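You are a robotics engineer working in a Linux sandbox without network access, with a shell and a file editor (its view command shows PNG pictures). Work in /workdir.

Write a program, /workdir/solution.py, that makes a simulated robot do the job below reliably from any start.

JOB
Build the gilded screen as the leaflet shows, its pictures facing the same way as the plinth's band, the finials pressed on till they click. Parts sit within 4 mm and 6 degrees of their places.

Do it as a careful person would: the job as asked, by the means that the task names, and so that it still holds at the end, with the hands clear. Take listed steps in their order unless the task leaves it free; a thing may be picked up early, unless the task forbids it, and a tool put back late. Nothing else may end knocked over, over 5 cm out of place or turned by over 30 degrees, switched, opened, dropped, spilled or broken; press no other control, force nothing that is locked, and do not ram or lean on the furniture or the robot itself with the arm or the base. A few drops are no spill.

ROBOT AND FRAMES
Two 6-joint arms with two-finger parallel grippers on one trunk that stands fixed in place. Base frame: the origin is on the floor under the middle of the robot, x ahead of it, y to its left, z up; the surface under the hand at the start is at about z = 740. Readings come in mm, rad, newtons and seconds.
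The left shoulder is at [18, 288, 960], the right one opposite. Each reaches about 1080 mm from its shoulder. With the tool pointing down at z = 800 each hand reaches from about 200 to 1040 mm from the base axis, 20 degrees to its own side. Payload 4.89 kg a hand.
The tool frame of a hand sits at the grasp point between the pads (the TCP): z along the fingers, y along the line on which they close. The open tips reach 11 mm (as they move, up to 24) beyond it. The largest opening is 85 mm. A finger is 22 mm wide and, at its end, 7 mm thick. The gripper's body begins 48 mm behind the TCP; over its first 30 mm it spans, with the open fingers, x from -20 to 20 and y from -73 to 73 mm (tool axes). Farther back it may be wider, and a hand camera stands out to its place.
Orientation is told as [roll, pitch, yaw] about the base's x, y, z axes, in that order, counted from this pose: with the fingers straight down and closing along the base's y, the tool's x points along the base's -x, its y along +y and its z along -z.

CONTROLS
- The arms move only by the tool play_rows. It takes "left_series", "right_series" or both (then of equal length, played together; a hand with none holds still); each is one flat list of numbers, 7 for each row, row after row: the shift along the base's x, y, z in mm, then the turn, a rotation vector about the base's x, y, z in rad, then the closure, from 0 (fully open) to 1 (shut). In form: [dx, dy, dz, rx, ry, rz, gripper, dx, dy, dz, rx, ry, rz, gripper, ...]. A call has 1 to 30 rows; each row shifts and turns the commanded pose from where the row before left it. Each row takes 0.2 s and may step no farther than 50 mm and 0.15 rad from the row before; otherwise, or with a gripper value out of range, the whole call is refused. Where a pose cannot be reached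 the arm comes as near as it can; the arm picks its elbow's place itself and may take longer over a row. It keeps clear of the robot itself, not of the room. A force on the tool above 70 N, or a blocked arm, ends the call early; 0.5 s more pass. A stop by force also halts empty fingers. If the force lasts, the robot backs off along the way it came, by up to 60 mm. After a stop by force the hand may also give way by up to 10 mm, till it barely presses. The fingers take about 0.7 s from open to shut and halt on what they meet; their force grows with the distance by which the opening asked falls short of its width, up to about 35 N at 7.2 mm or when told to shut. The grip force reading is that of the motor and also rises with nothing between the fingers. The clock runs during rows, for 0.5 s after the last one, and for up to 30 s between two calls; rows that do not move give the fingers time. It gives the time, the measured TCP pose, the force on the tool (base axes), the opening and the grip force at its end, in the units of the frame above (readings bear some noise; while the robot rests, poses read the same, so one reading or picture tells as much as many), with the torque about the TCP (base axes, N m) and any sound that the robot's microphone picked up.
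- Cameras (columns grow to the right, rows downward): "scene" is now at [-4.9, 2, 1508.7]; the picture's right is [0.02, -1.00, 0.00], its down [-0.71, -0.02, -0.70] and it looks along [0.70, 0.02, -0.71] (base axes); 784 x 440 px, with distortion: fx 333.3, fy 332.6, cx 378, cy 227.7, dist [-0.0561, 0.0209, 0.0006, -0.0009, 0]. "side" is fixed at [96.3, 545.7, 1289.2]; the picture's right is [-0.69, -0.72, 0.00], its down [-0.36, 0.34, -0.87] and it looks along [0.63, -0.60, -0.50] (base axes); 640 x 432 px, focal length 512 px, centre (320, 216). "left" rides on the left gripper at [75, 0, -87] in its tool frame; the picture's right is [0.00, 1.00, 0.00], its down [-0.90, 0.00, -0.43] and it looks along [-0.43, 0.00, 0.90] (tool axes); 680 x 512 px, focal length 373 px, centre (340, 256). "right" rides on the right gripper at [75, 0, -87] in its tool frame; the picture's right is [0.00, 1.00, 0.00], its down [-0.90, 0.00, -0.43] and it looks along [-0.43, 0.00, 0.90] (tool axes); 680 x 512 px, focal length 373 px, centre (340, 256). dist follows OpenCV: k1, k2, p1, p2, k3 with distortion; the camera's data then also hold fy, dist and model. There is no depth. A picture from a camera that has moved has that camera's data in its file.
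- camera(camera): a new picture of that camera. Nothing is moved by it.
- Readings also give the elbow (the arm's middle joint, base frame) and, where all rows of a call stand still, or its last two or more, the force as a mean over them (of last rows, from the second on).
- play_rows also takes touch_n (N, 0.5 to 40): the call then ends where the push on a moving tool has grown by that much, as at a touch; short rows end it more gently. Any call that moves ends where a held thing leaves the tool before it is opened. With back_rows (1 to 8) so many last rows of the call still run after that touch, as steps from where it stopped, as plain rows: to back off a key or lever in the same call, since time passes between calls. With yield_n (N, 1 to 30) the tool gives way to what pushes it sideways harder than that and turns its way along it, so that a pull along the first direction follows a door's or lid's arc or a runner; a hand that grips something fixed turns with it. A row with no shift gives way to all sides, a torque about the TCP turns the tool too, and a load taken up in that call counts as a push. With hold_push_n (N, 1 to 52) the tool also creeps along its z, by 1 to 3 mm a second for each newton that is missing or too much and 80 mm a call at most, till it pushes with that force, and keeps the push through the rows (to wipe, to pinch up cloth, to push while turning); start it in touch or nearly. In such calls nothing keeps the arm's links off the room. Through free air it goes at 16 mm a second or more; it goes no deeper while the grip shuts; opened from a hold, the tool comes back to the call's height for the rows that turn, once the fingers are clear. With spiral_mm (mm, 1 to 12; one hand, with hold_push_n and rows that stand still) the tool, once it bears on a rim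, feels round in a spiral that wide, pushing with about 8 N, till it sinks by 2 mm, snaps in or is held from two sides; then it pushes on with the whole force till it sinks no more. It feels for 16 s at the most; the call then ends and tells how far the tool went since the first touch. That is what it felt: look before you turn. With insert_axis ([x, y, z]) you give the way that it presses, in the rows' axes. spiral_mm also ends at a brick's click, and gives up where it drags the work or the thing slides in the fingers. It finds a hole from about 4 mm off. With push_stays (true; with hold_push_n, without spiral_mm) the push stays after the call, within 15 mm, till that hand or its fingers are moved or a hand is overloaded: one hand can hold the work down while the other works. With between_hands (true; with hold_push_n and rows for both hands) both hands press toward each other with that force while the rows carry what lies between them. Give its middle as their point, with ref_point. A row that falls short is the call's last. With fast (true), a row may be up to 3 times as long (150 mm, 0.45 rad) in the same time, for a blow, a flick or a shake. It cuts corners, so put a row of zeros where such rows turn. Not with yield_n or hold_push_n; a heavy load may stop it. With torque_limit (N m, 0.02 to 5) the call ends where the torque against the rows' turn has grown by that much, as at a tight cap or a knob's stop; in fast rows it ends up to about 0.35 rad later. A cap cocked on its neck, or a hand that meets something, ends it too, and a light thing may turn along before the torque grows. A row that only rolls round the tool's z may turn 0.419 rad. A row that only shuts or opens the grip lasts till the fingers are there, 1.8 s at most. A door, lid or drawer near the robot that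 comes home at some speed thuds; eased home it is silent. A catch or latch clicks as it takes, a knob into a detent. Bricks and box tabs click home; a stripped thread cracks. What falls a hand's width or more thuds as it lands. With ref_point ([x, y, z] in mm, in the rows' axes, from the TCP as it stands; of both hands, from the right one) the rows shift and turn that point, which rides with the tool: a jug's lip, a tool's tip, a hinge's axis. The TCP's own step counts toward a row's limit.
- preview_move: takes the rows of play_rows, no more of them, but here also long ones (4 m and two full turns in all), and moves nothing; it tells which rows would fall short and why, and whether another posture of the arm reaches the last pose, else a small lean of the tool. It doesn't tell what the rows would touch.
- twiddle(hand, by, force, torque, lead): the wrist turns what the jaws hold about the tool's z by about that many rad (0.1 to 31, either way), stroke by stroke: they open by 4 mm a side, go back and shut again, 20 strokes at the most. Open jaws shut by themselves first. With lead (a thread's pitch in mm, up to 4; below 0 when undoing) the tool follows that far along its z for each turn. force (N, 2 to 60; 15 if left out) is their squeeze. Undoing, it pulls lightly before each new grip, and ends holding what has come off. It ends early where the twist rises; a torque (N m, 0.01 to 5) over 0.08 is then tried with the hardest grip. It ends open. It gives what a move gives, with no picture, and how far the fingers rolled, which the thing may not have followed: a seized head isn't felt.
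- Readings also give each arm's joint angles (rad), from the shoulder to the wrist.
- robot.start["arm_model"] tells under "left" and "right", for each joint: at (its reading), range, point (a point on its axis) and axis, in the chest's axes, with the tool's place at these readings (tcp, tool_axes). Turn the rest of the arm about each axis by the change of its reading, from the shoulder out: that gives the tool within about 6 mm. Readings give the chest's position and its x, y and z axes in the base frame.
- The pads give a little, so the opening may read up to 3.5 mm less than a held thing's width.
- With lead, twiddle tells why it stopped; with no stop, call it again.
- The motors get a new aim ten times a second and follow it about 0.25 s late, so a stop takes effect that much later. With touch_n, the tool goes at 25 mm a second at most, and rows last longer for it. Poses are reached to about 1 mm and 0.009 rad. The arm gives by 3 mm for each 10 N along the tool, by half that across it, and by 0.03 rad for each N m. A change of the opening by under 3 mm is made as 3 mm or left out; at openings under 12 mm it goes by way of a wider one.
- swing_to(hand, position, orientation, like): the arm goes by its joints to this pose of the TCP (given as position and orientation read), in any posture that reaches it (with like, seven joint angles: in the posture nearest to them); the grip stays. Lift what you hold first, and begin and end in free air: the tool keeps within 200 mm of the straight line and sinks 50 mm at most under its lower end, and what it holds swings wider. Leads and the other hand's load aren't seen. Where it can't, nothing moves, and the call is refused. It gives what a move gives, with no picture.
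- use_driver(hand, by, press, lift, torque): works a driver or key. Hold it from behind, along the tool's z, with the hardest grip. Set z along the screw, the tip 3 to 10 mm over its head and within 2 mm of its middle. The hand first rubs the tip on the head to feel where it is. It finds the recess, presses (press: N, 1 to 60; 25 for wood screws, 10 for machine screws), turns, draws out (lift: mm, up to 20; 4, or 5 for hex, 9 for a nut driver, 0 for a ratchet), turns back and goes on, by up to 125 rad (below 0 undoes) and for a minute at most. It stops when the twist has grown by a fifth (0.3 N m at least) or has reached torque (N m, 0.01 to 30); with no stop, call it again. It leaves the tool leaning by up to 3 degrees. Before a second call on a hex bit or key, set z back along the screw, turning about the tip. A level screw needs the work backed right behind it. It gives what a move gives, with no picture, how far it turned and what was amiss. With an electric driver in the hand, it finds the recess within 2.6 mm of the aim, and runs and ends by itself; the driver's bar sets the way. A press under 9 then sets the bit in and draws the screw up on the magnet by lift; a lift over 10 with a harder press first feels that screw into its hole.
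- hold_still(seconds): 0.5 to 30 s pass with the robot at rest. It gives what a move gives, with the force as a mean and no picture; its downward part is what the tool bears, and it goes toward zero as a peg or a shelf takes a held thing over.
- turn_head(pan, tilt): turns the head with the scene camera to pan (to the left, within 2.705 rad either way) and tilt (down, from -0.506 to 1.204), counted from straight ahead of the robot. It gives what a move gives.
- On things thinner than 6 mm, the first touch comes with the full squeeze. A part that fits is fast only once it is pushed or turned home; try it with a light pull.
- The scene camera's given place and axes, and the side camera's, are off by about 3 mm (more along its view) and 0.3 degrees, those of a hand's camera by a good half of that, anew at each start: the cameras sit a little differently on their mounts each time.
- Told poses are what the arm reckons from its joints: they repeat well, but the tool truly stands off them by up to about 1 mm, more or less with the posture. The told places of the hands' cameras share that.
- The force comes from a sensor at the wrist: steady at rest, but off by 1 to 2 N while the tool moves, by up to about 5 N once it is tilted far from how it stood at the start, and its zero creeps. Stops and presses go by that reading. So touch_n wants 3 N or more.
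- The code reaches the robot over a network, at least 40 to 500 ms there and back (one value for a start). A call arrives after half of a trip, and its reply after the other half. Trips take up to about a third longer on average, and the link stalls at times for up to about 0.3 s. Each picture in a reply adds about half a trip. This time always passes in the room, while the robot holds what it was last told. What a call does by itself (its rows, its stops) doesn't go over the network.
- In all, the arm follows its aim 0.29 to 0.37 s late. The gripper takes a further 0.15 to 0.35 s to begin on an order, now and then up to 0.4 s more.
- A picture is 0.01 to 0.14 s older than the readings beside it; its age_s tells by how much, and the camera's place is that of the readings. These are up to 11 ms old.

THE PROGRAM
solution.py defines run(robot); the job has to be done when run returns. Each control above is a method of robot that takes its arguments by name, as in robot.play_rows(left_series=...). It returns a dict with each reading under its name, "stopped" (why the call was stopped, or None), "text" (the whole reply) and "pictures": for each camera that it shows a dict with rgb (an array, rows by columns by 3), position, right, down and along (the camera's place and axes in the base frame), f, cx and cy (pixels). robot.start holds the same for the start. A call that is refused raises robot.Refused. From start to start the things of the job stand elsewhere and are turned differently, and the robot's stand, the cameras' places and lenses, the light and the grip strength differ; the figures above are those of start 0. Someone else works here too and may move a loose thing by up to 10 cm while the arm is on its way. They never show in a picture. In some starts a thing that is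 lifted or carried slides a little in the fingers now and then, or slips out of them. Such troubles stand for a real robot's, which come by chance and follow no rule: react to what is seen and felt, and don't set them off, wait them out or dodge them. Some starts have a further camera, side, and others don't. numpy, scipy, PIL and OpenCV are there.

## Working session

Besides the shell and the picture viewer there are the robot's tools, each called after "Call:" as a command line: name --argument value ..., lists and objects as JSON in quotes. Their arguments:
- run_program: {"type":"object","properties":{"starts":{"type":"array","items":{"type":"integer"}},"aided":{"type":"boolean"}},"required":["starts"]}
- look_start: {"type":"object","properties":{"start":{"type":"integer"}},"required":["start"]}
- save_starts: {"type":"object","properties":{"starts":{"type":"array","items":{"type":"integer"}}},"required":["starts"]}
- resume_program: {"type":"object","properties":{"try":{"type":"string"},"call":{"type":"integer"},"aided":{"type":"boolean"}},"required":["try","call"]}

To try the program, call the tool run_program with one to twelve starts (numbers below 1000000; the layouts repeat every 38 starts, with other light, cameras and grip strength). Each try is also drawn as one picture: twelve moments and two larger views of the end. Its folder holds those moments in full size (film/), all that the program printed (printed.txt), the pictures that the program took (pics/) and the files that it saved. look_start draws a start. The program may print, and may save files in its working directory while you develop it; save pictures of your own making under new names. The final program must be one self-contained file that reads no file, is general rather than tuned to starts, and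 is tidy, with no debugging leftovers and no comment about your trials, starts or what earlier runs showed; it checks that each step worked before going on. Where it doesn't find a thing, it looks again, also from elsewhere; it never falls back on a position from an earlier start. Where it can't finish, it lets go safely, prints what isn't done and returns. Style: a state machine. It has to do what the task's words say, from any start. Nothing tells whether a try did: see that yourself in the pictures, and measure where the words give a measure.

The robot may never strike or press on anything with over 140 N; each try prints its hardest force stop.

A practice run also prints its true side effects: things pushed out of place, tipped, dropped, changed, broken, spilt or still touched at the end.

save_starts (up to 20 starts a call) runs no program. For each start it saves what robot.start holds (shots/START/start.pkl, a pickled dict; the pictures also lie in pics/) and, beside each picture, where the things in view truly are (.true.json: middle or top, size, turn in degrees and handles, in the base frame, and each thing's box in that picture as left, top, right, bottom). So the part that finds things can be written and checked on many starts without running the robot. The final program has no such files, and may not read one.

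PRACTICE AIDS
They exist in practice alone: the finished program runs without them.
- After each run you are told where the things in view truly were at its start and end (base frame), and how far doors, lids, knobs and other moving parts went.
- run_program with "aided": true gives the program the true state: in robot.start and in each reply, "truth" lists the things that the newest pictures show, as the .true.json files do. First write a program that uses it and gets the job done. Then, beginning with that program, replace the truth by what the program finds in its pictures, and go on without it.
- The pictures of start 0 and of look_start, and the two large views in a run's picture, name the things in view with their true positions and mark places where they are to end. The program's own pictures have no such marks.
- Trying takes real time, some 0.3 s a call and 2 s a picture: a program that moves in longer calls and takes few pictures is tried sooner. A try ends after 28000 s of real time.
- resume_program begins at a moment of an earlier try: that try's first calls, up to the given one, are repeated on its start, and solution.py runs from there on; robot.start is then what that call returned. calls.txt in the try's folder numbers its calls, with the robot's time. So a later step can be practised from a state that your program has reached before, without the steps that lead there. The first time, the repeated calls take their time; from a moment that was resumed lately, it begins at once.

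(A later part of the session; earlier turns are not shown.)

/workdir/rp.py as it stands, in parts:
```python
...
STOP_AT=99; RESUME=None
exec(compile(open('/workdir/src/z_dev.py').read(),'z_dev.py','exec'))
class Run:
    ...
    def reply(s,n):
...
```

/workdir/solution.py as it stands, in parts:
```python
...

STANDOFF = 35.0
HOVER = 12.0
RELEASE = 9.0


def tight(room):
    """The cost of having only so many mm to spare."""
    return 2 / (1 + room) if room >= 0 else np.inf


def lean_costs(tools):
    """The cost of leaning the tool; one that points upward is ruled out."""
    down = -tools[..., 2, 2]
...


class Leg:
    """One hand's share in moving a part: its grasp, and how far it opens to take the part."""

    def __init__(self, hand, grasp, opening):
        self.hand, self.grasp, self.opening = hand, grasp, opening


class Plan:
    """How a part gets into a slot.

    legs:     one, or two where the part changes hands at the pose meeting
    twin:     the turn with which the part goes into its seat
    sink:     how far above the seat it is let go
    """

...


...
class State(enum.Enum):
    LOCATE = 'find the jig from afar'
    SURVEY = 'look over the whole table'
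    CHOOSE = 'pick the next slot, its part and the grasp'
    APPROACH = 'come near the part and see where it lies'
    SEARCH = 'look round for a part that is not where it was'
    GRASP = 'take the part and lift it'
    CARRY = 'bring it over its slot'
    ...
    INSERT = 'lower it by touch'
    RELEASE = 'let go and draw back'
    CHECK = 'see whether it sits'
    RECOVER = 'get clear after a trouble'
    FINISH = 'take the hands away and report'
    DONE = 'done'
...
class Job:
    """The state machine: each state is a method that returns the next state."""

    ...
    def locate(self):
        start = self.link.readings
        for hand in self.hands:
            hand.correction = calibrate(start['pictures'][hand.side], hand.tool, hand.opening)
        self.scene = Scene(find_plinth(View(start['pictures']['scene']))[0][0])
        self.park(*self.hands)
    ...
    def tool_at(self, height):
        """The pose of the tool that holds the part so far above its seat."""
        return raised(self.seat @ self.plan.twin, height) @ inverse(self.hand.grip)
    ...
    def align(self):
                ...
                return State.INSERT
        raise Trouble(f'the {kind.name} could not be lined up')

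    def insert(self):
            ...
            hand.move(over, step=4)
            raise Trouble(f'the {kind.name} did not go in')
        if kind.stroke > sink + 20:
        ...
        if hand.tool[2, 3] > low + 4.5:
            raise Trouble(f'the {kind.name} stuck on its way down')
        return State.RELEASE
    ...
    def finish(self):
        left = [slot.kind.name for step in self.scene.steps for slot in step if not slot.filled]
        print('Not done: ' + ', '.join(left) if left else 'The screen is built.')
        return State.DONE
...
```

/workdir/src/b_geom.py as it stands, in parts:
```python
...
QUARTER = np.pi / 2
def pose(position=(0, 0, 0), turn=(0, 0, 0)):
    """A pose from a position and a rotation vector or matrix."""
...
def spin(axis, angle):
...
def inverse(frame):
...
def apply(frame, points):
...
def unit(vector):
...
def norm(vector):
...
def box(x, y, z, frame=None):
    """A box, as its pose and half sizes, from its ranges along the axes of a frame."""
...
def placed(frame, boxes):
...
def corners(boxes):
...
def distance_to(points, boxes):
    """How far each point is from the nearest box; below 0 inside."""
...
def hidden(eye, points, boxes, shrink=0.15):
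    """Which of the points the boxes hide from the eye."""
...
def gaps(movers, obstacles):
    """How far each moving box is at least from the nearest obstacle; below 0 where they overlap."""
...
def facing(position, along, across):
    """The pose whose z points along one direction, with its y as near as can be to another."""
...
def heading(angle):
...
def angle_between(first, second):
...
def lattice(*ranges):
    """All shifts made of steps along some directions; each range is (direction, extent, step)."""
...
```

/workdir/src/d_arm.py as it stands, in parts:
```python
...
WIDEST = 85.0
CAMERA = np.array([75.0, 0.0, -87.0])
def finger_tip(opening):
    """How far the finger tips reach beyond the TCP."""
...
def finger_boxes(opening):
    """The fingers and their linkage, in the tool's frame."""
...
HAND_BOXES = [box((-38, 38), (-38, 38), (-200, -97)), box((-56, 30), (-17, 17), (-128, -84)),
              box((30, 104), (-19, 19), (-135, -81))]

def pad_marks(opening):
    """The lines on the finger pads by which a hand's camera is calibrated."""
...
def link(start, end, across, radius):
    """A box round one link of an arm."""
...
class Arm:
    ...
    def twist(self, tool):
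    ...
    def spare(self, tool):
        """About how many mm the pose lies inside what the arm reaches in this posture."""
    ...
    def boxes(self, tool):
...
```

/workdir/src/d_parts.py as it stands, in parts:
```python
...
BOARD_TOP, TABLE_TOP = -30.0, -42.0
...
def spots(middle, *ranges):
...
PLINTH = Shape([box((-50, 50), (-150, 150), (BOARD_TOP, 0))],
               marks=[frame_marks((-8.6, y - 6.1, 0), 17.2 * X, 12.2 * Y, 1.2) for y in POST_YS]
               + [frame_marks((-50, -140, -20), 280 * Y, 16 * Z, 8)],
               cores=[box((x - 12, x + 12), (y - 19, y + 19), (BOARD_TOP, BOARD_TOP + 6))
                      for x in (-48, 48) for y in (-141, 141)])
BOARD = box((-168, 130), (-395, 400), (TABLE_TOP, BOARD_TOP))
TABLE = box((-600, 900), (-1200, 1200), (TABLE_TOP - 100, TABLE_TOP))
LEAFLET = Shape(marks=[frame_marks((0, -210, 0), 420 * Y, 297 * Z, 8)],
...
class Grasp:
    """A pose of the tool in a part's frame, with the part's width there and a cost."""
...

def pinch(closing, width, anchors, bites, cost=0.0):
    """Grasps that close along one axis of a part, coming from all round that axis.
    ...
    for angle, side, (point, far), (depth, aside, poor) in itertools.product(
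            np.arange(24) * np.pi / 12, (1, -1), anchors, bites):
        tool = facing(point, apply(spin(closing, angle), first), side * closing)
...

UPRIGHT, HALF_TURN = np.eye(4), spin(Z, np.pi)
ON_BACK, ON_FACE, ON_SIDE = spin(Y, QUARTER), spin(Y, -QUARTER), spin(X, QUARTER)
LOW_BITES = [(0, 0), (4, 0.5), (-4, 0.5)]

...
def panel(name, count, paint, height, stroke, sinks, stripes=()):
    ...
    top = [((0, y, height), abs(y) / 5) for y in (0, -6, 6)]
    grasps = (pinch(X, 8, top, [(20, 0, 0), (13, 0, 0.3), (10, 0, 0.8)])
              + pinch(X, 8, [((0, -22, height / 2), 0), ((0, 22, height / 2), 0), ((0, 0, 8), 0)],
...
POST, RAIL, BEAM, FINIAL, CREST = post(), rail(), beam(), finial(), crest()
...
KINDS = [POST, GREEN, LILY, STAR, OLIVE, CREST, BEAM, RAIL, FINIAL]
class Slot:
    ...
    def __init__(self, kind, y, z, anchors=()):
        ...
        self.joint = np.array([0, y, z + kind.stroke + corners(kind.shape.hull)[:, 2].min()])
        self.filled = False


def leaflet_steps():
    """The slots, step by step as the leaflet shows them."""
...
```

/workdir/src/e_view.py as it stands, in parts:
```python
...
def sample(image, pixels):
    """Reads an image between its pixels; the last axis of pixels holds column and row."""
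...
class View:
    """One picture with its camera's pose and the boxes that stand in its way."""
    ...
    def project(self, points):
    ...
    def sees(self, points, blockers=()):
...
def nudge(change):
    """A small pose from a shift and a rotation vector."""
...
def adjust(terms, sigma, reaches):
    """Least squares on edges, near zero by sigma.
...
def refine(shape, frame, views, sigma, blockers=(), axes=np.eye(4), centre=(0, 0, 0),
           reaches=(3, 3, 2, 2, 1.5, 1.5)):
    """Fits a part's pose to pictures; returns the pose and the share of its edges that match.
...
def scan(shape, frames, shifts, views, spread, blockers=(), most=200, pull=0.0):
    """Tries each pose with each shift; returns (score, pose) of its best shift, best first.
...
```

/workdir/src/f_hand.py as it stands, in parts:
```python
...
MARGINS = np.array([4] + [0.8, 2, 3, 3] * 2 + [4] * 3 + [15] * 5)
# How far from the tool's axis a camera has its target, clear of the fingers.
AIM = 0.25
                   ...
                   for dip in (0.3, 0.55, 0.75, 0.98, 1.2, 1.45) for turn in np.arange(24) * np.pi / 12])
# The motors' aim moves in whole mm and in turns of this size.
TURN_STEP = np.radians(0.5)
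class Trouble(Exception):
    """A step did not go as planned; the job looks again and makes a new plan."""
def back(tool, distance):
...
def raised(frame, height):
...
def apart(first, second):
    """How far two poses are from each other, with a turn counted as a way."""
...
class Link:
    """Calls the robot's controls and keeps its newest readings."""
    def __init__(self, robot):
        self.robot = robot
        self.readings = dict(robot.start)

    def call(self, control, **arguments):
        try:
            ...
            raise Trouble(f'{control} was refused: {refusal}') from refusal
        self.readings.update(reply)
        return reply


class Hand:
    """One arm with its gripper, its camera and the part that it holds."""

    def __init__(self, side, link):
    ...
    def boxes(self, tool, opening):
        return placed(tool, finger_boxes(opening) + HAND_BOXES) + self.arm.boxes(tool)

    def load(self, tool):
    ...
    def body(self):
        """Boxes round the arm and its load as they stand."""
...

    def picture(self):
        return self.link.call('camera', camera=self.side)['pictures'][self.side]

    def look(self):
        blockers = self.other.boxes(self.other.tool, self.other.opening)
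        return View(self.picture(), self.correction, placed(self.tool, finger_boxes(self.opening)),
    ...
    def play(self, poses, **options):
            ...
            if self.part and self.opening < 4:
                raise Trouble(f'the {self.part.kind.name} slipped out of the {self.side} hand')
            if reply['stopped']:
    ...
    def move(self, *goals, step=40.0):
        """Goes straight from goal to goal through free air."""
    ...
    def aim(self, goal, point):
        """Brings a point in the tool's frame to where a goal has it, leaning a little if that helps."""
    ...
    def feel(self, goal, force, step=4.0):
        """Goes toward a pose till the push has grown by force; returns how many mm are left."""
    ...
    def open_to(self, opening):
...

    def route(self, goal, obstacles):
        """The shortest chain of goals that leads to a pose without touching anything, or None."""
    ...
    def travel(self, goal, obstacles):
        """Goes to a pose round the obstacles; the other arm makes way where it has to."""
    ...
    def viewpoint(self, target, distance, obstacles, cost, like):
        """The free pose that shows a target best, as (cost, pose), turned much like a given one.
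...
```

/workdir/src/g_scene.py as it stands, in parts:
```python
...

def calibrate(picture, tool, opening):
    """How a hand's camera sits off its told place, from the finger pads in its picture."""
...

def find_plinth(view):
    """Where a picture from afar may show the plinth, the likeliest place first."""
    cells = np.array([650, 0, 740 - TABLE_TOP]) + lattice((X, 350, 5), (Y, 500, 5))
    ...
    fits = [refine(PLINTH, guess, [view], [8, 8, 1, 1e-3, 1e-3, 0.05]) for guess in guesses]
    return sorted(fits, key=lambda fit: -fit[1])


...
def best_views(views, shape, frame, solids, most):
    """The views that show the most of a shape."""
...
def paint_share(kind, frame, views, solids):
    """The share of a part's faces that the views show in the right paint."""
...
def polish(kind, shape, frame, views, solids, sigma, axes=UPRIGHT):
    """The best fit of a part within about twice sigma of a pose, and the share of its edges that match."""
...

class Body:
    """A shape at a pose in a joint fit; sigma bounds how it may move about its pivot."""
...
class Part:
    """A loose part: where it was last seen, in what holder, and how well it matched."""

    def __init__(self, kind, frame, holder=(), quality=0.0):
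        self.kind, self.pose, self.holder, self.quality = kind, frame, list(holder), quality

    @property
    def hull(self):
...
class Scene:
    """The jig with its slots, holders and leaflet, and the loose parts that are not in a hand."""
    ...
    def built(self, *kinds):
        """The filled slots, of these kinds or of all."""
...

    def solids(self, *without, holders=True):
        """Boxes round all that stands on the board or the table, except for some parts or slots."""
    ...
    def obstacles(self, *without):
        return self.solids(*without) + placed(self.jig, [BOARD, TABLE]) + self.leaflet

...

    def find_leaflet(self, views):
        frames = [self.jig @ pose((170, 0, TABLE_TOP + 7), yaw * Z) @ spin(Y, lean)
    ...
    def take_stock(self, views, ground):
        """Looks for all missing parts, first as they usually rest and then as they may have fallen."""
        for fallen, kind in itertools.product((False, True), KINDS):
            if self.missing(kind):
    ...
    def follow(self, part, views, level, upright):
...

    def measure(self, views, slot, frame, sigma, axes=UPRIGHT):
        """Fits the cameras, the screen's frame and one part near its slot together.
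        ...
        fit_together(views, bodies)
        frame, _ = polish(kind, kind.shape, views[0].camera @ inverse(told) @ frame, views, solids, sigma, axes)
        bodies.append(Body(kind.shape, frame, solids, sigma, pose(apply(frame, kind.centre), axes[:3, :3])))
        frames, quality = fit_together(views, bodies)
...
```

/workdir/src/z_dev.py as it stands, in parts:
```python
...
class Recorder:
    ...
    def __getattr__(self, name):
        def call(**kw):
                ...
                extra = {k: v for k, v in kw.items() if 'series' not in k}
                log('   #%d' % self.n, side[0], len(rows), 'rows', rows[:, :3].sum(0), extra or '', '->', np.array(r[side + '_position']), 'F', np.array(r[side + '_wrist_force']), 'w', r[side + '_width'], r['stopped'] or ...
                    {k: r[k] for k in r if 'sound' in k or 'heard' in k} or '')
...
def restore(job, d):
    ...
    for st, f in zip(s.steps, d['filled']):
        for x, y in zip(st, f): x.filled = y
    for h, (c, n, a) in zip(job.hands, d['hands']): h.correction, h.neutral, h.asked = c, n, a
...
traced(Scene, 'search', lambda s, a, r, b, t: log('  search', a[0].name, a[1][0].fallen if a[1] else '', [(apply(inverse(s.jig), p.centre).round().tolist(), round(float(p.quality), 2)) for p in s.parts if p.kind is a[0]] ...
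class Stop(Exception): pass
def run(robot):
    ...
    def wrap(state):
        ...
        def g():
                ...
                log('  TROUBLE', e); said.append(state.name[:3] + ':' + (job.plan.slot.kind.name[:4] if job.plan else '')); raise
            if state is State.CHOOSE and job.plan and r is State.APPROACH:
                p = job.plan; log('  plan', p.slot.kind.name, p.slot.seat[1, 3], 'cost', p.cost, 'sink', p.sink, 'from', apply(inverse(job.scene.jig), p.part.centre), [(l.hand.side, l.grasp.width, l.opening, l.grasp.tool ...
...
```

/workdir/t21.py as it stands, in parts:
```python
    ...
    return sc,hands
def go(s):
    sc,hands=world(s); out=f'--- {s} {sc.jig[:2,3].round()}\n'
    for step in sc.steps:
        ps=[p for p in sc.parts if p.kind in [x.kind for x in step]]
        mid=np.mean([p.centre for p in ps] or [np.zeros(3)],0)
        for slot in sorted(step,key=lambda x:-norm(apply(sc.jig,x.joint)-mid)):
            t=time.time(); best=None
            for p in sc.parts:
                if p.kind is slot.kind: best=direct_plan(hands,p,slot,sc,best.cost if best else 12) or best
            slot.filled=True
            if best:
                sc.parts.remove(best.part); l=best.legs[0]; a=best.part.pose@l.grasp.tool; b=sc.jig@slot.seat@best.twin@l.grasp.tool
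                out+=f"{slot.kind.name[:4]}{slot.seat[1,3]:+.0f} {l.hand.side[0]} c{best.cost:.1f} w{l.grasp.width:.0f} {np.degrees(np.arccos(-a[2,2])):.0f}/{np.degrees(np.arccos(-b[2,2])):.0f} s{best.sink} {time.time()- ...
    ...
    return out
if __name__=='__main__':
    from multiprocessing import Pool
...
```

```bash
cd /workdir && OMP_NUM_THREADS=1 python t28.py | tail -n +18 | head; cat > t29.py <<'E'
from t9 import *
for i in range(38):
    T=truth(i); o=np.array([t for t in T if t['name']=='sun crest'][0]['centre'])-[639,-390,789]; P=o+[714,-45,782]
    print(i,P[:2].astype(int).tolist(),'rails',[(np.array(t['centre'])-P).astype(int).tolist() for t in T if t['name']=='gilded rail'])
E
python t29.py | tr -d ' ' | cut -c1-90
```

```text
0[714,-45]rails[[-57,205,-22],[-55,283,-22],[14,208,-22]]
1[714,-45]rails[[-9,413,-26],[168,361,-34],[-68,275,-22]]
2[764,55]rails[[-54,251,-22],[-88,173,-22],[-13,411,-34]]
3[714,-95]rails[[-93,268,-22],[139,252,-25],[176,337,-34]]
4[714,5]rails[[-18,377,-22],[-64,303,-22],[157,300,-34]]
5[614,5]rails[[129,411,-25],[-15,227,-22],[-92,336,-22]]
6[664,-45]rails[[-83,339,-22],[162,375,-28],[0,259,-22]]
7[714,-45]rails[[-12,221,-22],[-98,223,-22],[164,369,-34]]
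8[614,105]rails[[-36,235,-22],[126,397,-22],[176,295,-34]]
9[564,105]rails[[117,276,-22],[-65,227,-22],[-61,296,-22]]
10[764,5]rails[[-3,217,-22],[149,348,-33],[-10,364,-22]]
11[614,-45]rails[[20,376,-22],[-40,193,-22],[142,390,-34]]
12[614,105]rails[[-102,322,-22],[14,217,-22],[172,353,-34]]
13[564,5]rails[[-20,359,-22],[-71,263,-22],[68,424,-33]]
14[564,-45]rails[[-51,247,-22],[164,261,-34],[142,352,-26]]
15[714,5]rails[[129,372,-22],[-73,274,-22],[-47,189,-22]]
16[714,-95]rails[[178,332,-34],[-80,429,-34],[-29,260,-22]]
17[764,5]rails[[-20,267,-22],[143,339,-25],[-63,375,-22]]
18[614,5]rails[[13,396,-22],[112,424,-34],[-17,238,-22]]
19[714,55]rails[[44,431,-34],[-53,220,-22],[178,341,-34]]
20[664,5]rails[[-70,198,-22],[153,309,-33],[-89,384,-22]]
21[664,55]rails[[167,368,-34],[-45,304,-22],[-66,218,-22]]
22[764,-45]rails[[176,339,-34],[2,207,-22],[-15,383,-22]]
23[764,-95]rails[[123,281,-22],[-14,253,-22],[146,392,-26]]
24[714,-45]rails[[32,423,-34],[-8,215,-22],[-77,245,-22]]
25[664,5]rails[[86,428,-33],[-82,224,-22],[129,266,-22]]
26[764,-95]rails[[12,294,-22],[-31,213,-22],[124,313,-22]]
27[614,-45]rails[[12,390,-22],[-89,157,-22],[169,364,-34]]
28[614,55]rails[[-89,406,-24],[152,316,-34],[-79,275,-22]]
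29[714,-45]rails[[18,424,-34],[-59,253,-22],[126,317,-22]]
30[664,55]rails[[-101,224,-22],[-38,258,-22],[-73,377,-22]]
31[614,55]rails[[-82,143,-22],[-41,380,-22],[-60,270,-22]]
32[664,-45]rails[[179,314,-34],[14,211,-22],[-49,397,-22]]
33[664,5]rails[[166,291,-34],[-76,339,-22],[-56,192,-22]]
34[764,5]rails[[84,414,-27],[-44,246,-22],[-46,425,-34]]
35[614,-95]rails[[-106,197,-22],[3,210,-22],[119,416,-34]]
36[564,-95]rails[[154,394,-34],[169,320,-34],[-74,266,-22]]
37[664,55]rails[[-64,428,-33],[167,299,-34],[-101,316,-22]]
```

```bash
cd /workdir && python - <<'E'
import cv2,numpy as np
ims=[cv2.imread(f'shots/{i}/pics/000_scene.png')[90:330,60:680] for i in (1,2,9,13,16,19,23,36)]
cv2.imwrite('v/a.png',np.vstack([np.hstack(ims[i:i+2]) for i in (0,2,4,6)]))
E
```

```text
(no output)
```

View /workdir/v/a.png

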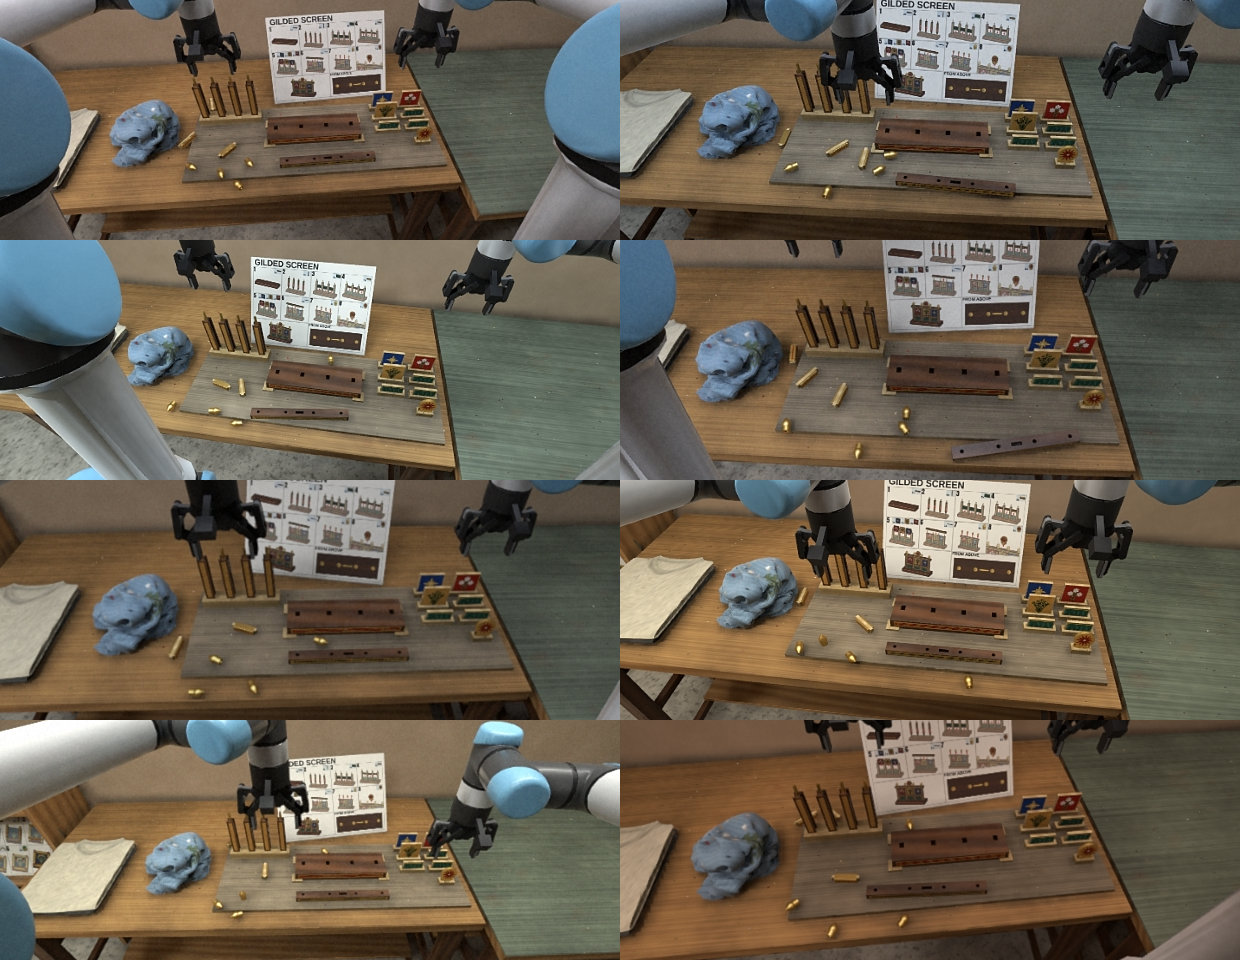

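```bash
cd /workdir && cat > t30.py <<'E'
from t24 import *
for name in ('009_start0','006_start13','006_start2'):
    r,s,sc,V=setup(name); st=r.R['start']
    V2=[v for v in V]
    for c in('scene','side'):
        if c in st['pictures']:
            v=View(st['pictures'][c]); b=apply(sc.jig,spots((-110,0,-30),(X,40,10),(Y,380,10))); v.neutral=np.median(sample(v.tint,v.project(b[v.sees(b)])),0); V2.append(v)
    P=spots((0,560,30),(X,200,5),(Y,160,5),(Z,70,5)); W=apply(sc.jig,P)
    seen=np.array([v.sees(W) for v in V2]); blue=np.array([(sample(v.tint,v.project(W))-v.neutral)[:,1]<-0.08 for v in V2])
    k=((blue&seen).sum(0)>=seen.sum(0)*0.9)&(seen.sum(0)>=3)
    print(name)
    for z in(-35,-15,5,25,45,65):
        q=P[k&(P[:,2]==z)]
        if len(q): print(z,len(q),np.percentile(q[:,0],[1,99]),np.percentile(q[:,1],[0.5,99]))
E
OMP_NUM_THREADS=1 python t30.py
```

```text
009_start0
-35 1283 [-90. 110.] [460. 680.]
-15 1278 [-95. 105.] [455. 665.]
5 1178 [-100.  100.] [455. 645.]
25 1033 [-105.   95.] [460. 625.]
45 849 [-110.   90.] [465. 605.]
65 639 [-118.1   80. ] [470. 585.]Traceback (most recent call last):
  File "/workdir/t30.py", line 3, in <module>
    r,s,sc,V=setup(name); st=r.R['start']
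             ~~~~~^^^^^^
  File "/workdir/t24.py", line 7, in setup
    r=Run(name); s=int(r.dir.split('start')[1])%38; j=r.job(1); st=r.R['start']; first=min(r.R['snaps'])
  File "/workdir/rp.py", line 8, in __init__
    s.R=pickle.load(open(s.dir+'/rec.pkl','rb')); s.rep=s.R['replies']
                    ~~~~^^^^^^^^^^^^^^^^^^^^^^^
FileNotFoundError: [Errno 2] No such file or directory: '/workdir/runs/006_start13/rec.pkl'
```

```bash
cd /workdir && cp -r src src_v1 && cat > src/h_plan.py <<'E'


# ------------------------------------------------------------------ choosing grasps

STANDOFF = 35.0
HOVER = 12.0
RELEASE = 9.0
CLEAR = 70.0
COST_LIMIT = 12.0


def tight(room):
    """The cost of having only so many mm to spare."""
    return 2 / (1 + room) if room >= 0 else np.inf


def lean_costs(tools):
    """The cost of leaning the tool; one that points upward is ruled out."""
    down = -tools[..., 2, 2]
    return np.where(down > -0.1, 0.6 * np.arccos(np.clip(down, -1, 1)) ** 2, np.inf)


def unlike(options, most):
    """The cheapest of some (cost, leg, ...), no two of them with much the same grasp."""
    kept = []
    for option in sorted(options, key=lambda option: option[0]):
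        leg = option[1]
        rivals = [other[1].grasp.tool for other in kept if other[1].hand is leg.hand]
        if option[0] < np.inf and len(rivals) < most and all(
                apart(leg.grasp.tool, tool) > 30 or norm(leg.grasp.tool[:3, 3] - tool[:3, 3]) > 12 for tool in rivals):
            kept.append(option)
    return kept


class Leg:
    """One hand's share in moving a part: its grasp, and how far it opens to take the part.

    A hand that gets the part from the other one meets it at the part's pose meeting.
    """

    def __init__(self, hand, grasp, opening=None, meeting=None):
        self.hand, self.grasp, self.opening, self.meeting = hand, grasp, opening, meeting


class Plan:
    """How a part gets into a slot.

    legs:  the hands that hold it in turn
    twin:  the turn with which the part goes into its seat
    sink:  how far above the seat it is let go
    """

    def __init__(self, cost, part, slot, legs, twin, sink):
        self.cost, self.part, self.slot, self.legs = cost, part, slot, legs
        self.twin, self.sink = twin, sink


class Planner:
    """Weighs the ways to bring one part into one slot."""

    def __init__(self, hands, scene, part, slot):
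        self.hands, self.scene, self.part, self.slot = hands, scene, part, slot
        self.kind, self.obstacles = part.kind, scene.obstacles(part)
        self.seat = scene.jig @ slot.seat
        self.tools = np.array([grasp.tool for grasp in self.kind.grasps])
        self.costs = np.array([grasp.cost for grasp in self.kind.grasps])

    def pick_costs(self):
        """For each grasp: the cost of its lean at the part, and of being like one that has failed."""
        costs = lean_costs(self.part.pose @ self.tools)
        for failed in self.part.failed:
            costs += 1.5 * (np.linalg.norm((self.tools - failed) * (40, 40, 40, 1), axis=(1, 2)) < 12)
        return costs

    def seat_costs(self, tools):
        """The cost of each tool's lean at the seat, and of a camera that sees the joint from too high."""
        tools = self.seat @ tools
        sight = tools[..., :3, :3] @ CAMERA + tools[..., :3, 3] - apply(self.scene.jig, self.slot.joint)
        return lean_costs(tools) + 0.8 * np.maximum(unit(sight)[..., 2] - 0.5, 0)

    def take(self, hand, grasp):
        """The cost of picking the part up with a grasp, and the leg that does it."""
        tool, around = self.part.pose @ grasp.tool, self.obstacles + self.part.hull
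        room = hand.room(tool, grasp.width, self.obstacles)
        if room >= 0 and hand.room(raised(tool, 40), grasp.width, self.obstacles) >= 0:
            for extra, cost in ((22, 0), (14, 0.4), (9, 1.0)):
                opening = min(grasp.width + extra, WIDEST)
                way = hand.least_room([back(tool, far) for far in (0, 12, STANDOFF, CLEAR)], opening, around)
                if way >= 0:
                    return cost + tight(room) + tight(way), Leg(hand, grasp, opening)
        return np.inf, None

    def put(self, hand, grasp, twin):
        """The cost of setting the part in with a grasp, and how far it then has to sink by itself."""
        tool, top = self.seat @ twin @ grasp.tool, self.kind.stroke + HOVER
        opening = min(grasp.width + RELEASE, WIDEST)
        if hand.room(raised(tool, top), grasp.width, self.obstacles) < 0:
            return np.inf, None
        for sink in range(0, self.kind.sinks + 1, 2):
            low = raised(tool, sink)
            if hand.room(low, opening, self.obstacles) >= (1 if sink else 0):
                down = [raised(tool, height) for height in np.linspace(sink, top, 5)]
                away = [back(low, far) for far in (0, 15, STANDOFF, CLEAR)]
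                seated = self.obstacles + placed(self.seat, self.kind.shape.hull)
                room = min(hand.least_room(down, grasp.width, self.obstacles), hand.least_room(away, opening, seated))
                return 0.06 * sink + 2 * tight(room), sink
        return np.inf, None

    def direct(self, limit):
        """The best plan under a cost limit by which one hand takes the part and sets it in, or None."""
        twins, best = self.kind.twins, None
        costs = (self.costs + self.pick_costs())[:, None] + self.seat_costs(np.array(twins) @ self.tools[:, None])
        for index in np.argsort(costs.min(1)):
            if costs[index].min() + 0.6 >= limit:
                break
            for hand in self.hands:
                taking, leg = self.take(hand, self.kind.grasps[index])
                for turn in np.argsort(costs[index]):
                    cost = costs[index, turn] + taking
                    if cost + 0.6 >= limit:
                        break
                    putting, sink = self.put(hand, leg.grasp, twins[turn])
                    if cost + putting < limit:
                        limit = cost + putting
                        best = Plan(limit, self.part, self.slot, [leg], twins[turn], sink)
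        return best

    def from_hand(self, hand):
        """The best plan for the part as a hand now holds it, or None."""
        leg, plans = Leg(hand, Grasp(inverse(hand.grip), hand.opening, 0)), []
        for twin in self.kind.twins:
            cost, sink = self.put(hand, leg.grasp, twin)
            cost += self.seat_costs(twin @ leg.grasp.tool)
            if cost < np.inf:
                plans.append(Plan(cost, self.part, self.slot, [leg], twin, sink))
        return min(plans, key=lambda plan: plan.cost) if plans else self.relay([(0, [leg])])

    def through_both_hands(self):
        """The best plan by which the part is picked up and then changes hands, or None."""
        options = [(cost + taking, leg)
                   for grasp, cost in zip(self.kind.grasps, self.costs + self.pick_costs()) if cost < 6
                   for hand in self.hands for taking, leg in [self.take(hand, grasp)]]
        return self.relay([(cost, [leg]) for cost, leg in unlike(options, 12)])

    def relay(self, starts):
        """The best plan that goes on from one of some (cost, legs) with one or two hand-overs, or None."""
        if not starts:
            return None
        options = [(cost + putting, Leg(hand, grasp), sink)
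                   for grasp, cost in zip(self.kind.grasps, self.costs + self.seat_costs(self.tools)) if cost < 4
                   for hand in self.hands for putting, sink in [self.put(hand, grasp, UPRIGHT)]]
        ends = [(cost, leg.hand, Grasp(inverse(twin) @ leg.grasp.tool, leg.grasp.width, 0), twin, sink)
                for cost, leg, sink in unlike(options, 20) for twin in self.kind.twins]
        return self.last_pass(starts, ends) or self.last_pass(self.middle_pass(starts), ends)

    def middle_pass(self, starts):
        """Some good ways to go on from the best starts with a hand-over, as (cost, legs)."""
        grasps = [grasp for grasp in self.kind.grasps if grasp.cost < 2.3]
        options = [(cost + grasp.cost + passing, leg, legs)
                   for cost, legs in starts[:3] for grasp in grasps[::1 + len(grasps) // 400]
                   for passing, leg in [self.pass_on(legs[-1], grasp)]]
        return [(cost, legs + [leg]) for cost, leg, legs in unlike(options, 20)]

    def last_pass(self, starts, ends):
        """The best plan that joins a start to a grasp that can set the part in, or None."""
        pairs = [(first + last, legs, grasp, twin, sink) for first, legs in starts
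                 for last, hand, grasp, twin, sink in ends if hand is not legs[-1].hand]
        best = None
        for cost, legs, grasp, twin, sink in sorted(pairs, key=lambda pair: pair[0]):
            if best and cost + 1 >= best.cost:
                break
            passing, leg = self.pass_on(legs[-1], grasp)
            if cost + passing < (best.cost if best else np.inf):
                best = Plan(cost + passing, self.part, self.slot, legs + [leg], twin, sink)
        return best

    def pass_on(self, giver, grasp):
        """The cost of passing the part to a grasp of the other hand, and the leg of that hand."""
        taker, room = Leg(giver.hand.other, grasp, min(grasp.width + 18, WIDEST)), np.inf
        for mover, opening, holder in ((taker, taker.opening, giver), (giver, giver.grasp.width + RELEASE, taker)):
            holding = gripper_boxes(holder.grasp.tool, holder.grasp.width)
            for far in (0, 15, STANDOFF, CLEAR):
                moving = gripper_boxes(back(mover.grasp.tool, far), opening)
                room = min(room, gaps(moving, holding).min() - HAND_GAP)
                if room < 0 or gaps(moving, self.kind.shape.hull).min() < 2:
                    return np.inf, None
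        for meeting in self.meetings(giver, taker):
            if all(self.meeting_room(meeting, *legs) >= 0 for legs in ((taker, giver), (giver, taker))):
                taker.meeting = meeting
                return 1 + 3 * tight(room), taker
        return np.inf, None

    def meetings(self, *legs):
        """Poses of the part over the board at which each hand comes from its own side, the best first."""
        left, right = (apply(leg.grasp.tool, (20, 0, -200)) for leg in sorted(legs, key=lambda leg: leg.hand.side))
        frame = facing(self.kind.centre, unit(left - right), self.kind.centre - (left + right) / 2)
        x, _, z = self.scene.jig[:3, 3]
        for height, dip, yaw, roll in itertools.product((130, 210, 290), (0.4, 0, 0.9, 1.4), (0, 0.4, -0.4),
                                                        (0, 0.4, -0.4)):
            place = (np.clip(x - 110, 520, 620), 0, z + height)
            turn = spin(Z, yaw) @ spin(Y, -dip) @ spin(X, roll) @ facing(0 * X, Y, -Z)
            yield pose(place) @ turn @ inverse(frame)

    def meeting_room(self, meeting, mover, holder):
        """How many mm one hand has to spare where it meets the other, and on its way there."""
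        tools = [back(meeting @ mover.grasp.tool, far) for far in (0, CLEAR)]
        other = holder.hand.boxes(meeting @ holder.grasp.tool, holder.grasp.width)
        room = mover.hand.least_room(tools, WIDEST, self.obstacles) - 12
        if room < 0:
            return room
        arms = [solid for tool in tools for solid in mover.hand.arm.boxes(tool)]
        return min(room, gaps(arms, other).min() - 20, gaps(placed(meeting, self.kind.shape.hull), self.obstacles).min() - 20)


def pressing_pose(hands, point, depth, obstacles):
    """The hand and pose with which one shut finger's end best presses a point down by depth."""
    options = []
    for hand, lean, yaw in itertools.product(hands, (0, 0.15, 0.3), np.arange(4) * QUARTER):
        along = np.sin(lean) * unit((point - hand.arm.base) * (1, 1, 0)) - np.cos(lean) * Z
        tool = facing(point, along, heading(yaw)) @ pose((0, -3.75, -finger_tip(0)))
        room = hand.least_room([raised(tool, STANDOFF), tool, raised(tool, -depth)], 0, obstacles)
        options.append((min(room, 10) - 10 * lean - abs(hand.arm.twist(tool)), hand, tool, room))
    _, hand, tool, room = max(options, key=lambda option: option[0])
    if room < -2:
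        raise Trouble('no hand can come down on the part')
    return hand, tool
E
cat > src/j_job.py <<'E'


# ------------------------------------------------------------------ the job

class State(enum.Enum):
    LOCATE = 'find the jig from afar'
    SURVEY = 'look over the whole table'
    SEARCH = 'look round for a part that is not where it was'
    CHOOSE = 'pick the next slot, its part and the grasp'
    APPROACH = 'come near the part and see where it lies'
    GRASP = 'take the part and lift it'
    HAND_OVER = 'pass the part to the other hand'
    REPLAN = 'plan anew for the part as it is held'
    CARRY = 'bring the part over its slot'
    ALIGN = 'line the part up by sight'
    INSERT = 'lower the part by touch'
    SNAP = 'push the finial on till it clicks'
    RELEASE = 'let go and draw back'
    CHECK = 'see whether the part sits'
    PRESS = 'press the part home with a finger tip'
    RECOVER = 'get clear after a trouble'
    SET_DOWN = 'lay the part down on a free spot'
    FINISH = 'take the hands away'
    DONE = 'done'


MOST_TROUBLES = 10
MOST_SURVEYS = 4
HEAD_TURNS = ((0, 0.79), (0.35, 0.7), (-0.35, 0.7), (0, 0.55))


class Job:
    """The state machine: each state is a method that returns the next state."""

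    def __init__(self, robot):
        self.link = Link(robot)
        self.hands = [Hand(side, self.link) for side in ('left', 'right')]
        self.hands[0].other, self.hands[1].other = self.hands[::-1]
        self.scene = None
        self.plan = None
        self.seat = None
        self.lost_at = None
        self.surveys = self.troubles = self.presses = 0

    def run(self, state=State.LOCATE):
        while state is not State.DONE:
            try:
                state = getattr(self, state.name.lower())()
            except Trouble as trouble:
                print(f'While trying to {state.value}: {trouble}.')
                self.troubles += 1
                hopeless = state is State.FINISH or self.troubles > MOST_TROUBLES + 3
                state = State.DONE if hopeless else State.RECOVER
        steps = self.scene.steps if self.scene else leaflet_steps()
        left = [slot.kind.name for step in steps for slot in step if not slot.done]
        print('Not done: ' + ', '.join(left) + '.' if left else 'The screen is built.')

    @property
    def hand(self):
        """The hand that holds the part of the plan, or is to take it."""
        return self.plan.legs[0].hand

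    def park(self, *hands):
        for hand in hands:
            if apart(hand.tool, hand.home) > 20:
                hand.travel(hand.home, self.scene.obstacles())

    # Finding things

    def overview(self):
        return View(self.link.call('camera', camera='scene')['pictures']['scene'])

    def look_from(self, targets):
        """Takes a picture of each (point, direction of sight, distance) with the hand that does it best."""
        shots, obstacles, tours = [], self.scene.obstacles(), {hand: [] for hand in self.hands}
        for target, sight, distance in targets:
            offers = [(*hand.viewpoint(target, distance, obstacles,
                                       lambda eye: 4 * angle_between(unit(target - eye), sight), hand.home), hand)
                      for hand in self.hands]
            _, tool, hand = min(offers, key=lambda offer: offer[0] + norm(offer[2].arm.base - target) / 500)
            if tool is not None:
                tours[hand].append(tool)
        self.park(*self.hands)
        for hand, tools in tours.items():
            hand.asked = WIDEST
            while tools:
                tools.sort(key=lambda tool: apart(tool, hand.tool))
                hand.travel(tools.pop(0), obstacles)
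                shots.append((hand, hand.look()))
            self.park(hand)
        return shots

    def locate(self):
        start = self.link.robot.start
        for hand in self.hands:
            hand.calibrate(start['pictures'][hand.side])
        for hand in self.hands:
            hand.move(*hand.route(hand.home, hand.other.body() + [UNSEEN]) or [])
        for pan, tilt in HEAD_TURNS:
            self.link.call('turn_head', pan=pan, tilt=tilt)
            view = self.overview()
            jig, quality = find_plinth(view)
            if quality > 0.35:
                self.scene = Scene(jig)
                self.scene.find_leaflet([view])
                return State.SURVEY
        raise Trouble('the plinth is nowhere to be seen')

    def survey(self):
        scene, turn = self.scene, heading(0.9 * self.surveys * (-1) ** self.surveys)
        self.surveys += 1
        shots = self.look_from([(apply(scene.jig, (x, y, BOARD_TOP)), np.sin(lean) * turn - np.cos(lean) * Z, 300)
                                for x, lean in ((-140, 0.37), (-10, 0.6), (100, 0.15))
                                for y in (-330, -150, 30, 210, 390)])
        views = [view for _, view in shots]
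        scene.find_jig(views)
        for hand in self.hands:
            own = [view for owner, view in shots if owner is hand]
            hand.neutral = scene.board_tint(own, hand.neutral)
            for view in own:
                view.neutral = hand.neutral
        scene.find_leaflet(views + [self.overview()])
        scene.take_stock(views, scene.ground())
        return State.SURVEY if self.surveys < 2 and any(map(scene.missing, KINDS)) else State.CHOOSE

    def search(self):
        middle = apply(inverse(self.scene.jig), self.lost_at) * (1, 1, 0) + BOARD_TOP * Z
        shots = self.look_from([(apply(self.scene.jig, middle + 50 * heading(turn)),
                                 unit(-0.5 * heading(turn) - Z), 280) for turn in np.pi / 4 + np.arange(4) * QUARTER])
        self.scene.take_stock([view for _, view in shots], self.scene.ground(middle, (170, 170)))
        return State.SURVEY if any(map(self.scene.missing, KINDS)) and not self.surveys else State.CHOOSE

    def lose(self, place):
        """Notes that the part of the plan has to be found again, about at this place."""
        print(f'Looking for the {self.plan.part.kind.name} again.')
        if self.plan.part in self.scene.parts:
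            self.scene.parts.remove(self.plan.part)
        self.lost_at, self.plan = place, None
        self.troubles += 1
        return State.SEARCH

    # Taking a part

    def choose(self):
        scene, self.plan, self.presses = self.scene, None, 0
        slots = scene.next_slots()
        if not slots or self.troubles > MOST_TROUBLES:
            return State.FINISH
        parts = [part for part in scene.parts if part.kind in [slot.kind for slot in slots]]
        middle = np.mean([part.centre for part in parts] or [0 * X], 0)
        for slot in sorted(slots, key=lambda slot: -norm(apply(scene.jig, slot.joint) - middle)):
            planners = [Planner(self.hands, scene, part, slot) for part in parts if part.kind is slot.kind]
            for planner in planners:
                self.plan = planner.direct(self.plan.cost if self.plan else COST_LIMIT) or self.plan
            for planner in planners:
                self.plan = self.plan or planner.through_both_hands()
            if self.plan:
                return State.APPROACH
        return State.SURVEY if self.surveys < MOST_SURVEYS else State.FINISH

    def approach(self):
        scene, hand, part, leg = self.scene, self.hand, self.plan.part, self.plan.legs[0]
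        planned, views = part.pose, []
        beside = self.side_view(part, back(part.pose @ leg.grasp.tool, STANDOFF))
        if beside is not None:
            hand.asked = WIDEST
            hand.travel(beside, scene.obstacles())
            views.append(hand.look())
            if not scene.follow(part, views, 3, 1):
                return self.lose(part.centre)
            if part.kind.moved(planned, part.pose) > 9:
                return State.CHOOSE
        hand.asked = leg.opening
        hand.travel(back(part.pose @ leg.grasp.tool, STANDOFF), scene.obstacles())
        return State.GRASP if scene.follow(part, views + [hand.look()], 1.2, 1.2) else self.lose(part.centre)

    def side_view(self, part, standoff):
        """A pose from which the hand sees a part from another side than at its standoff, or None."""
        marks, in_way = corners(part.hull), self.scene.solids(part)
        own, face = unit(part.centre - apply(standoff, CAMERA)), part.pose[:3, 0]

        def cost(eye):
            sight = unit(part.centre - eye)
            return (2 * hidden(eye, marks, in_way).mean() + 3 * max(sight @ own - 0.5, 0) + 2 * (sight[2] + 0.75) ** 2
                    - 0.5 * sight[0] - (sight @ face if part.holder else 0))

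        return self.hand.viewpoint(part.centre, 150 + 0.8 * part.kind.radius, self.scene.obstacles(), cost, standoff)[1]

    def grasp(self):
        hand, part, grasp = self.hand, self.plan.part, self.plan.legs[0].grasp
        part.failed.append(grasp.tool)
        hand.seize(part, grasp)
        self.scene.parts.remove(part)
        hand.move(raised(hand.tool, 40), step=8)
        return self.onward()

    def onward(self):
        return State.HAND_OVER if len(self.plan.legs) > 1 else State.CARRY

    def has_slid(self):
        """Whether the part lies so differently in the fingers that the plan may not hold."""
        return self.plan.part.kind.moved(inverse(self.plan.legs[0].grasp.tool), self.hand.grip) > 7

    def hand_over(self):
        giver, leg, part = self.hand, self.plan.legs[1], self.plan.part
        taker, kind, obstacles = leg.hand, part.kind, self.scene.obstacles()
        self.park(taker)
        giver.travel(leg.meeting @ inverse(giver.grip), obstacles)
        taker.asked = leg.opening
        taker.travel(back(leg.meeting @ leg.grasp.tool, CLEAR), obstacles)
        views = [taker.look(), giver.look()]
        fits = [polish(kind, kind.shape, giver.tool @ giver.grip, views, [], kind.slack(far), giver.tool)
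                for far in (1, 3)]
        held, quality = max(fits, key=lambda fit: fit[1] - 0.005 * kind.moved(giver.tool @ giver.grip, fit[0]))
        if quality < 0.4:
            raise Trouble(f'the {kind.name} is not to be seen in the fingers')
        part.pose = giver.regrip(held)
        if self.has_slid():
            return State.REPLAN
        taker.seize(part, leg.grasp)
        self.plan.legs.pop(0)
        giver.let_go()
        self.park(giver)
        return self.onward()

    def replan(self):
        plan = Planner(self.hands, self.scene, self.plan.part, self.plan.slot).from_hand(self.hand)
        if plan is None:
            return State.SET_DOWN
        self.plan = plan
        return self.onward()

    # Setting a part in

    def tool_at(self, height):
        """The pose of the tool that holds the part so far above its seat."""
        return raised(self.seat @ self.plan.twin, height) @ inverse(self.hand.grip)

    def carry(self):
        slot = self.plan.slot
        self.seat = self.scene.jig @ slot.seat
        self.hand.travel(self.tool_at(slot.kind.stroke + HOVER), self.scene.obstacles())
        self.post_watcher(self.hand, self.tool_at(self.plan.sink))
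        return State.ALIGN

    def post_watcher(self, hand, low):
        """Brings the idle hand's camera to where it sees the joint, clear of the hand on its way down to low."""
        scene, slot = self.scene, self.plan.slot
        joint = apply(scene.jig, slot.joint)
        swept = hand.body() + hand.boxes(low, WIDEST) + hand.boxes(back(low, CLEAR), WIDEST)
        in_way = gripper_boxes(hand.tool, hand.opening) + scene.solids(slot)
        held = corners(placed(raised(self.seat, slot.kind.stroke + HOVER), slot.kind.shape.hull))
        marks = np.vstack([held[held[:, 2] < joint[2] + 60], joint + lattice((X, 12, 12), (Y, 12, 12)) + Z])
        own = unit(joint - apply(hand.tool, CAMERA))

        def cost(eye):
            sight = unit(joint - eye)
            return (4 * hidden(eye, marks, in_way).mean() + 2 * (sight @ own) ** 2 + 1.5 * sight[1] ** 2
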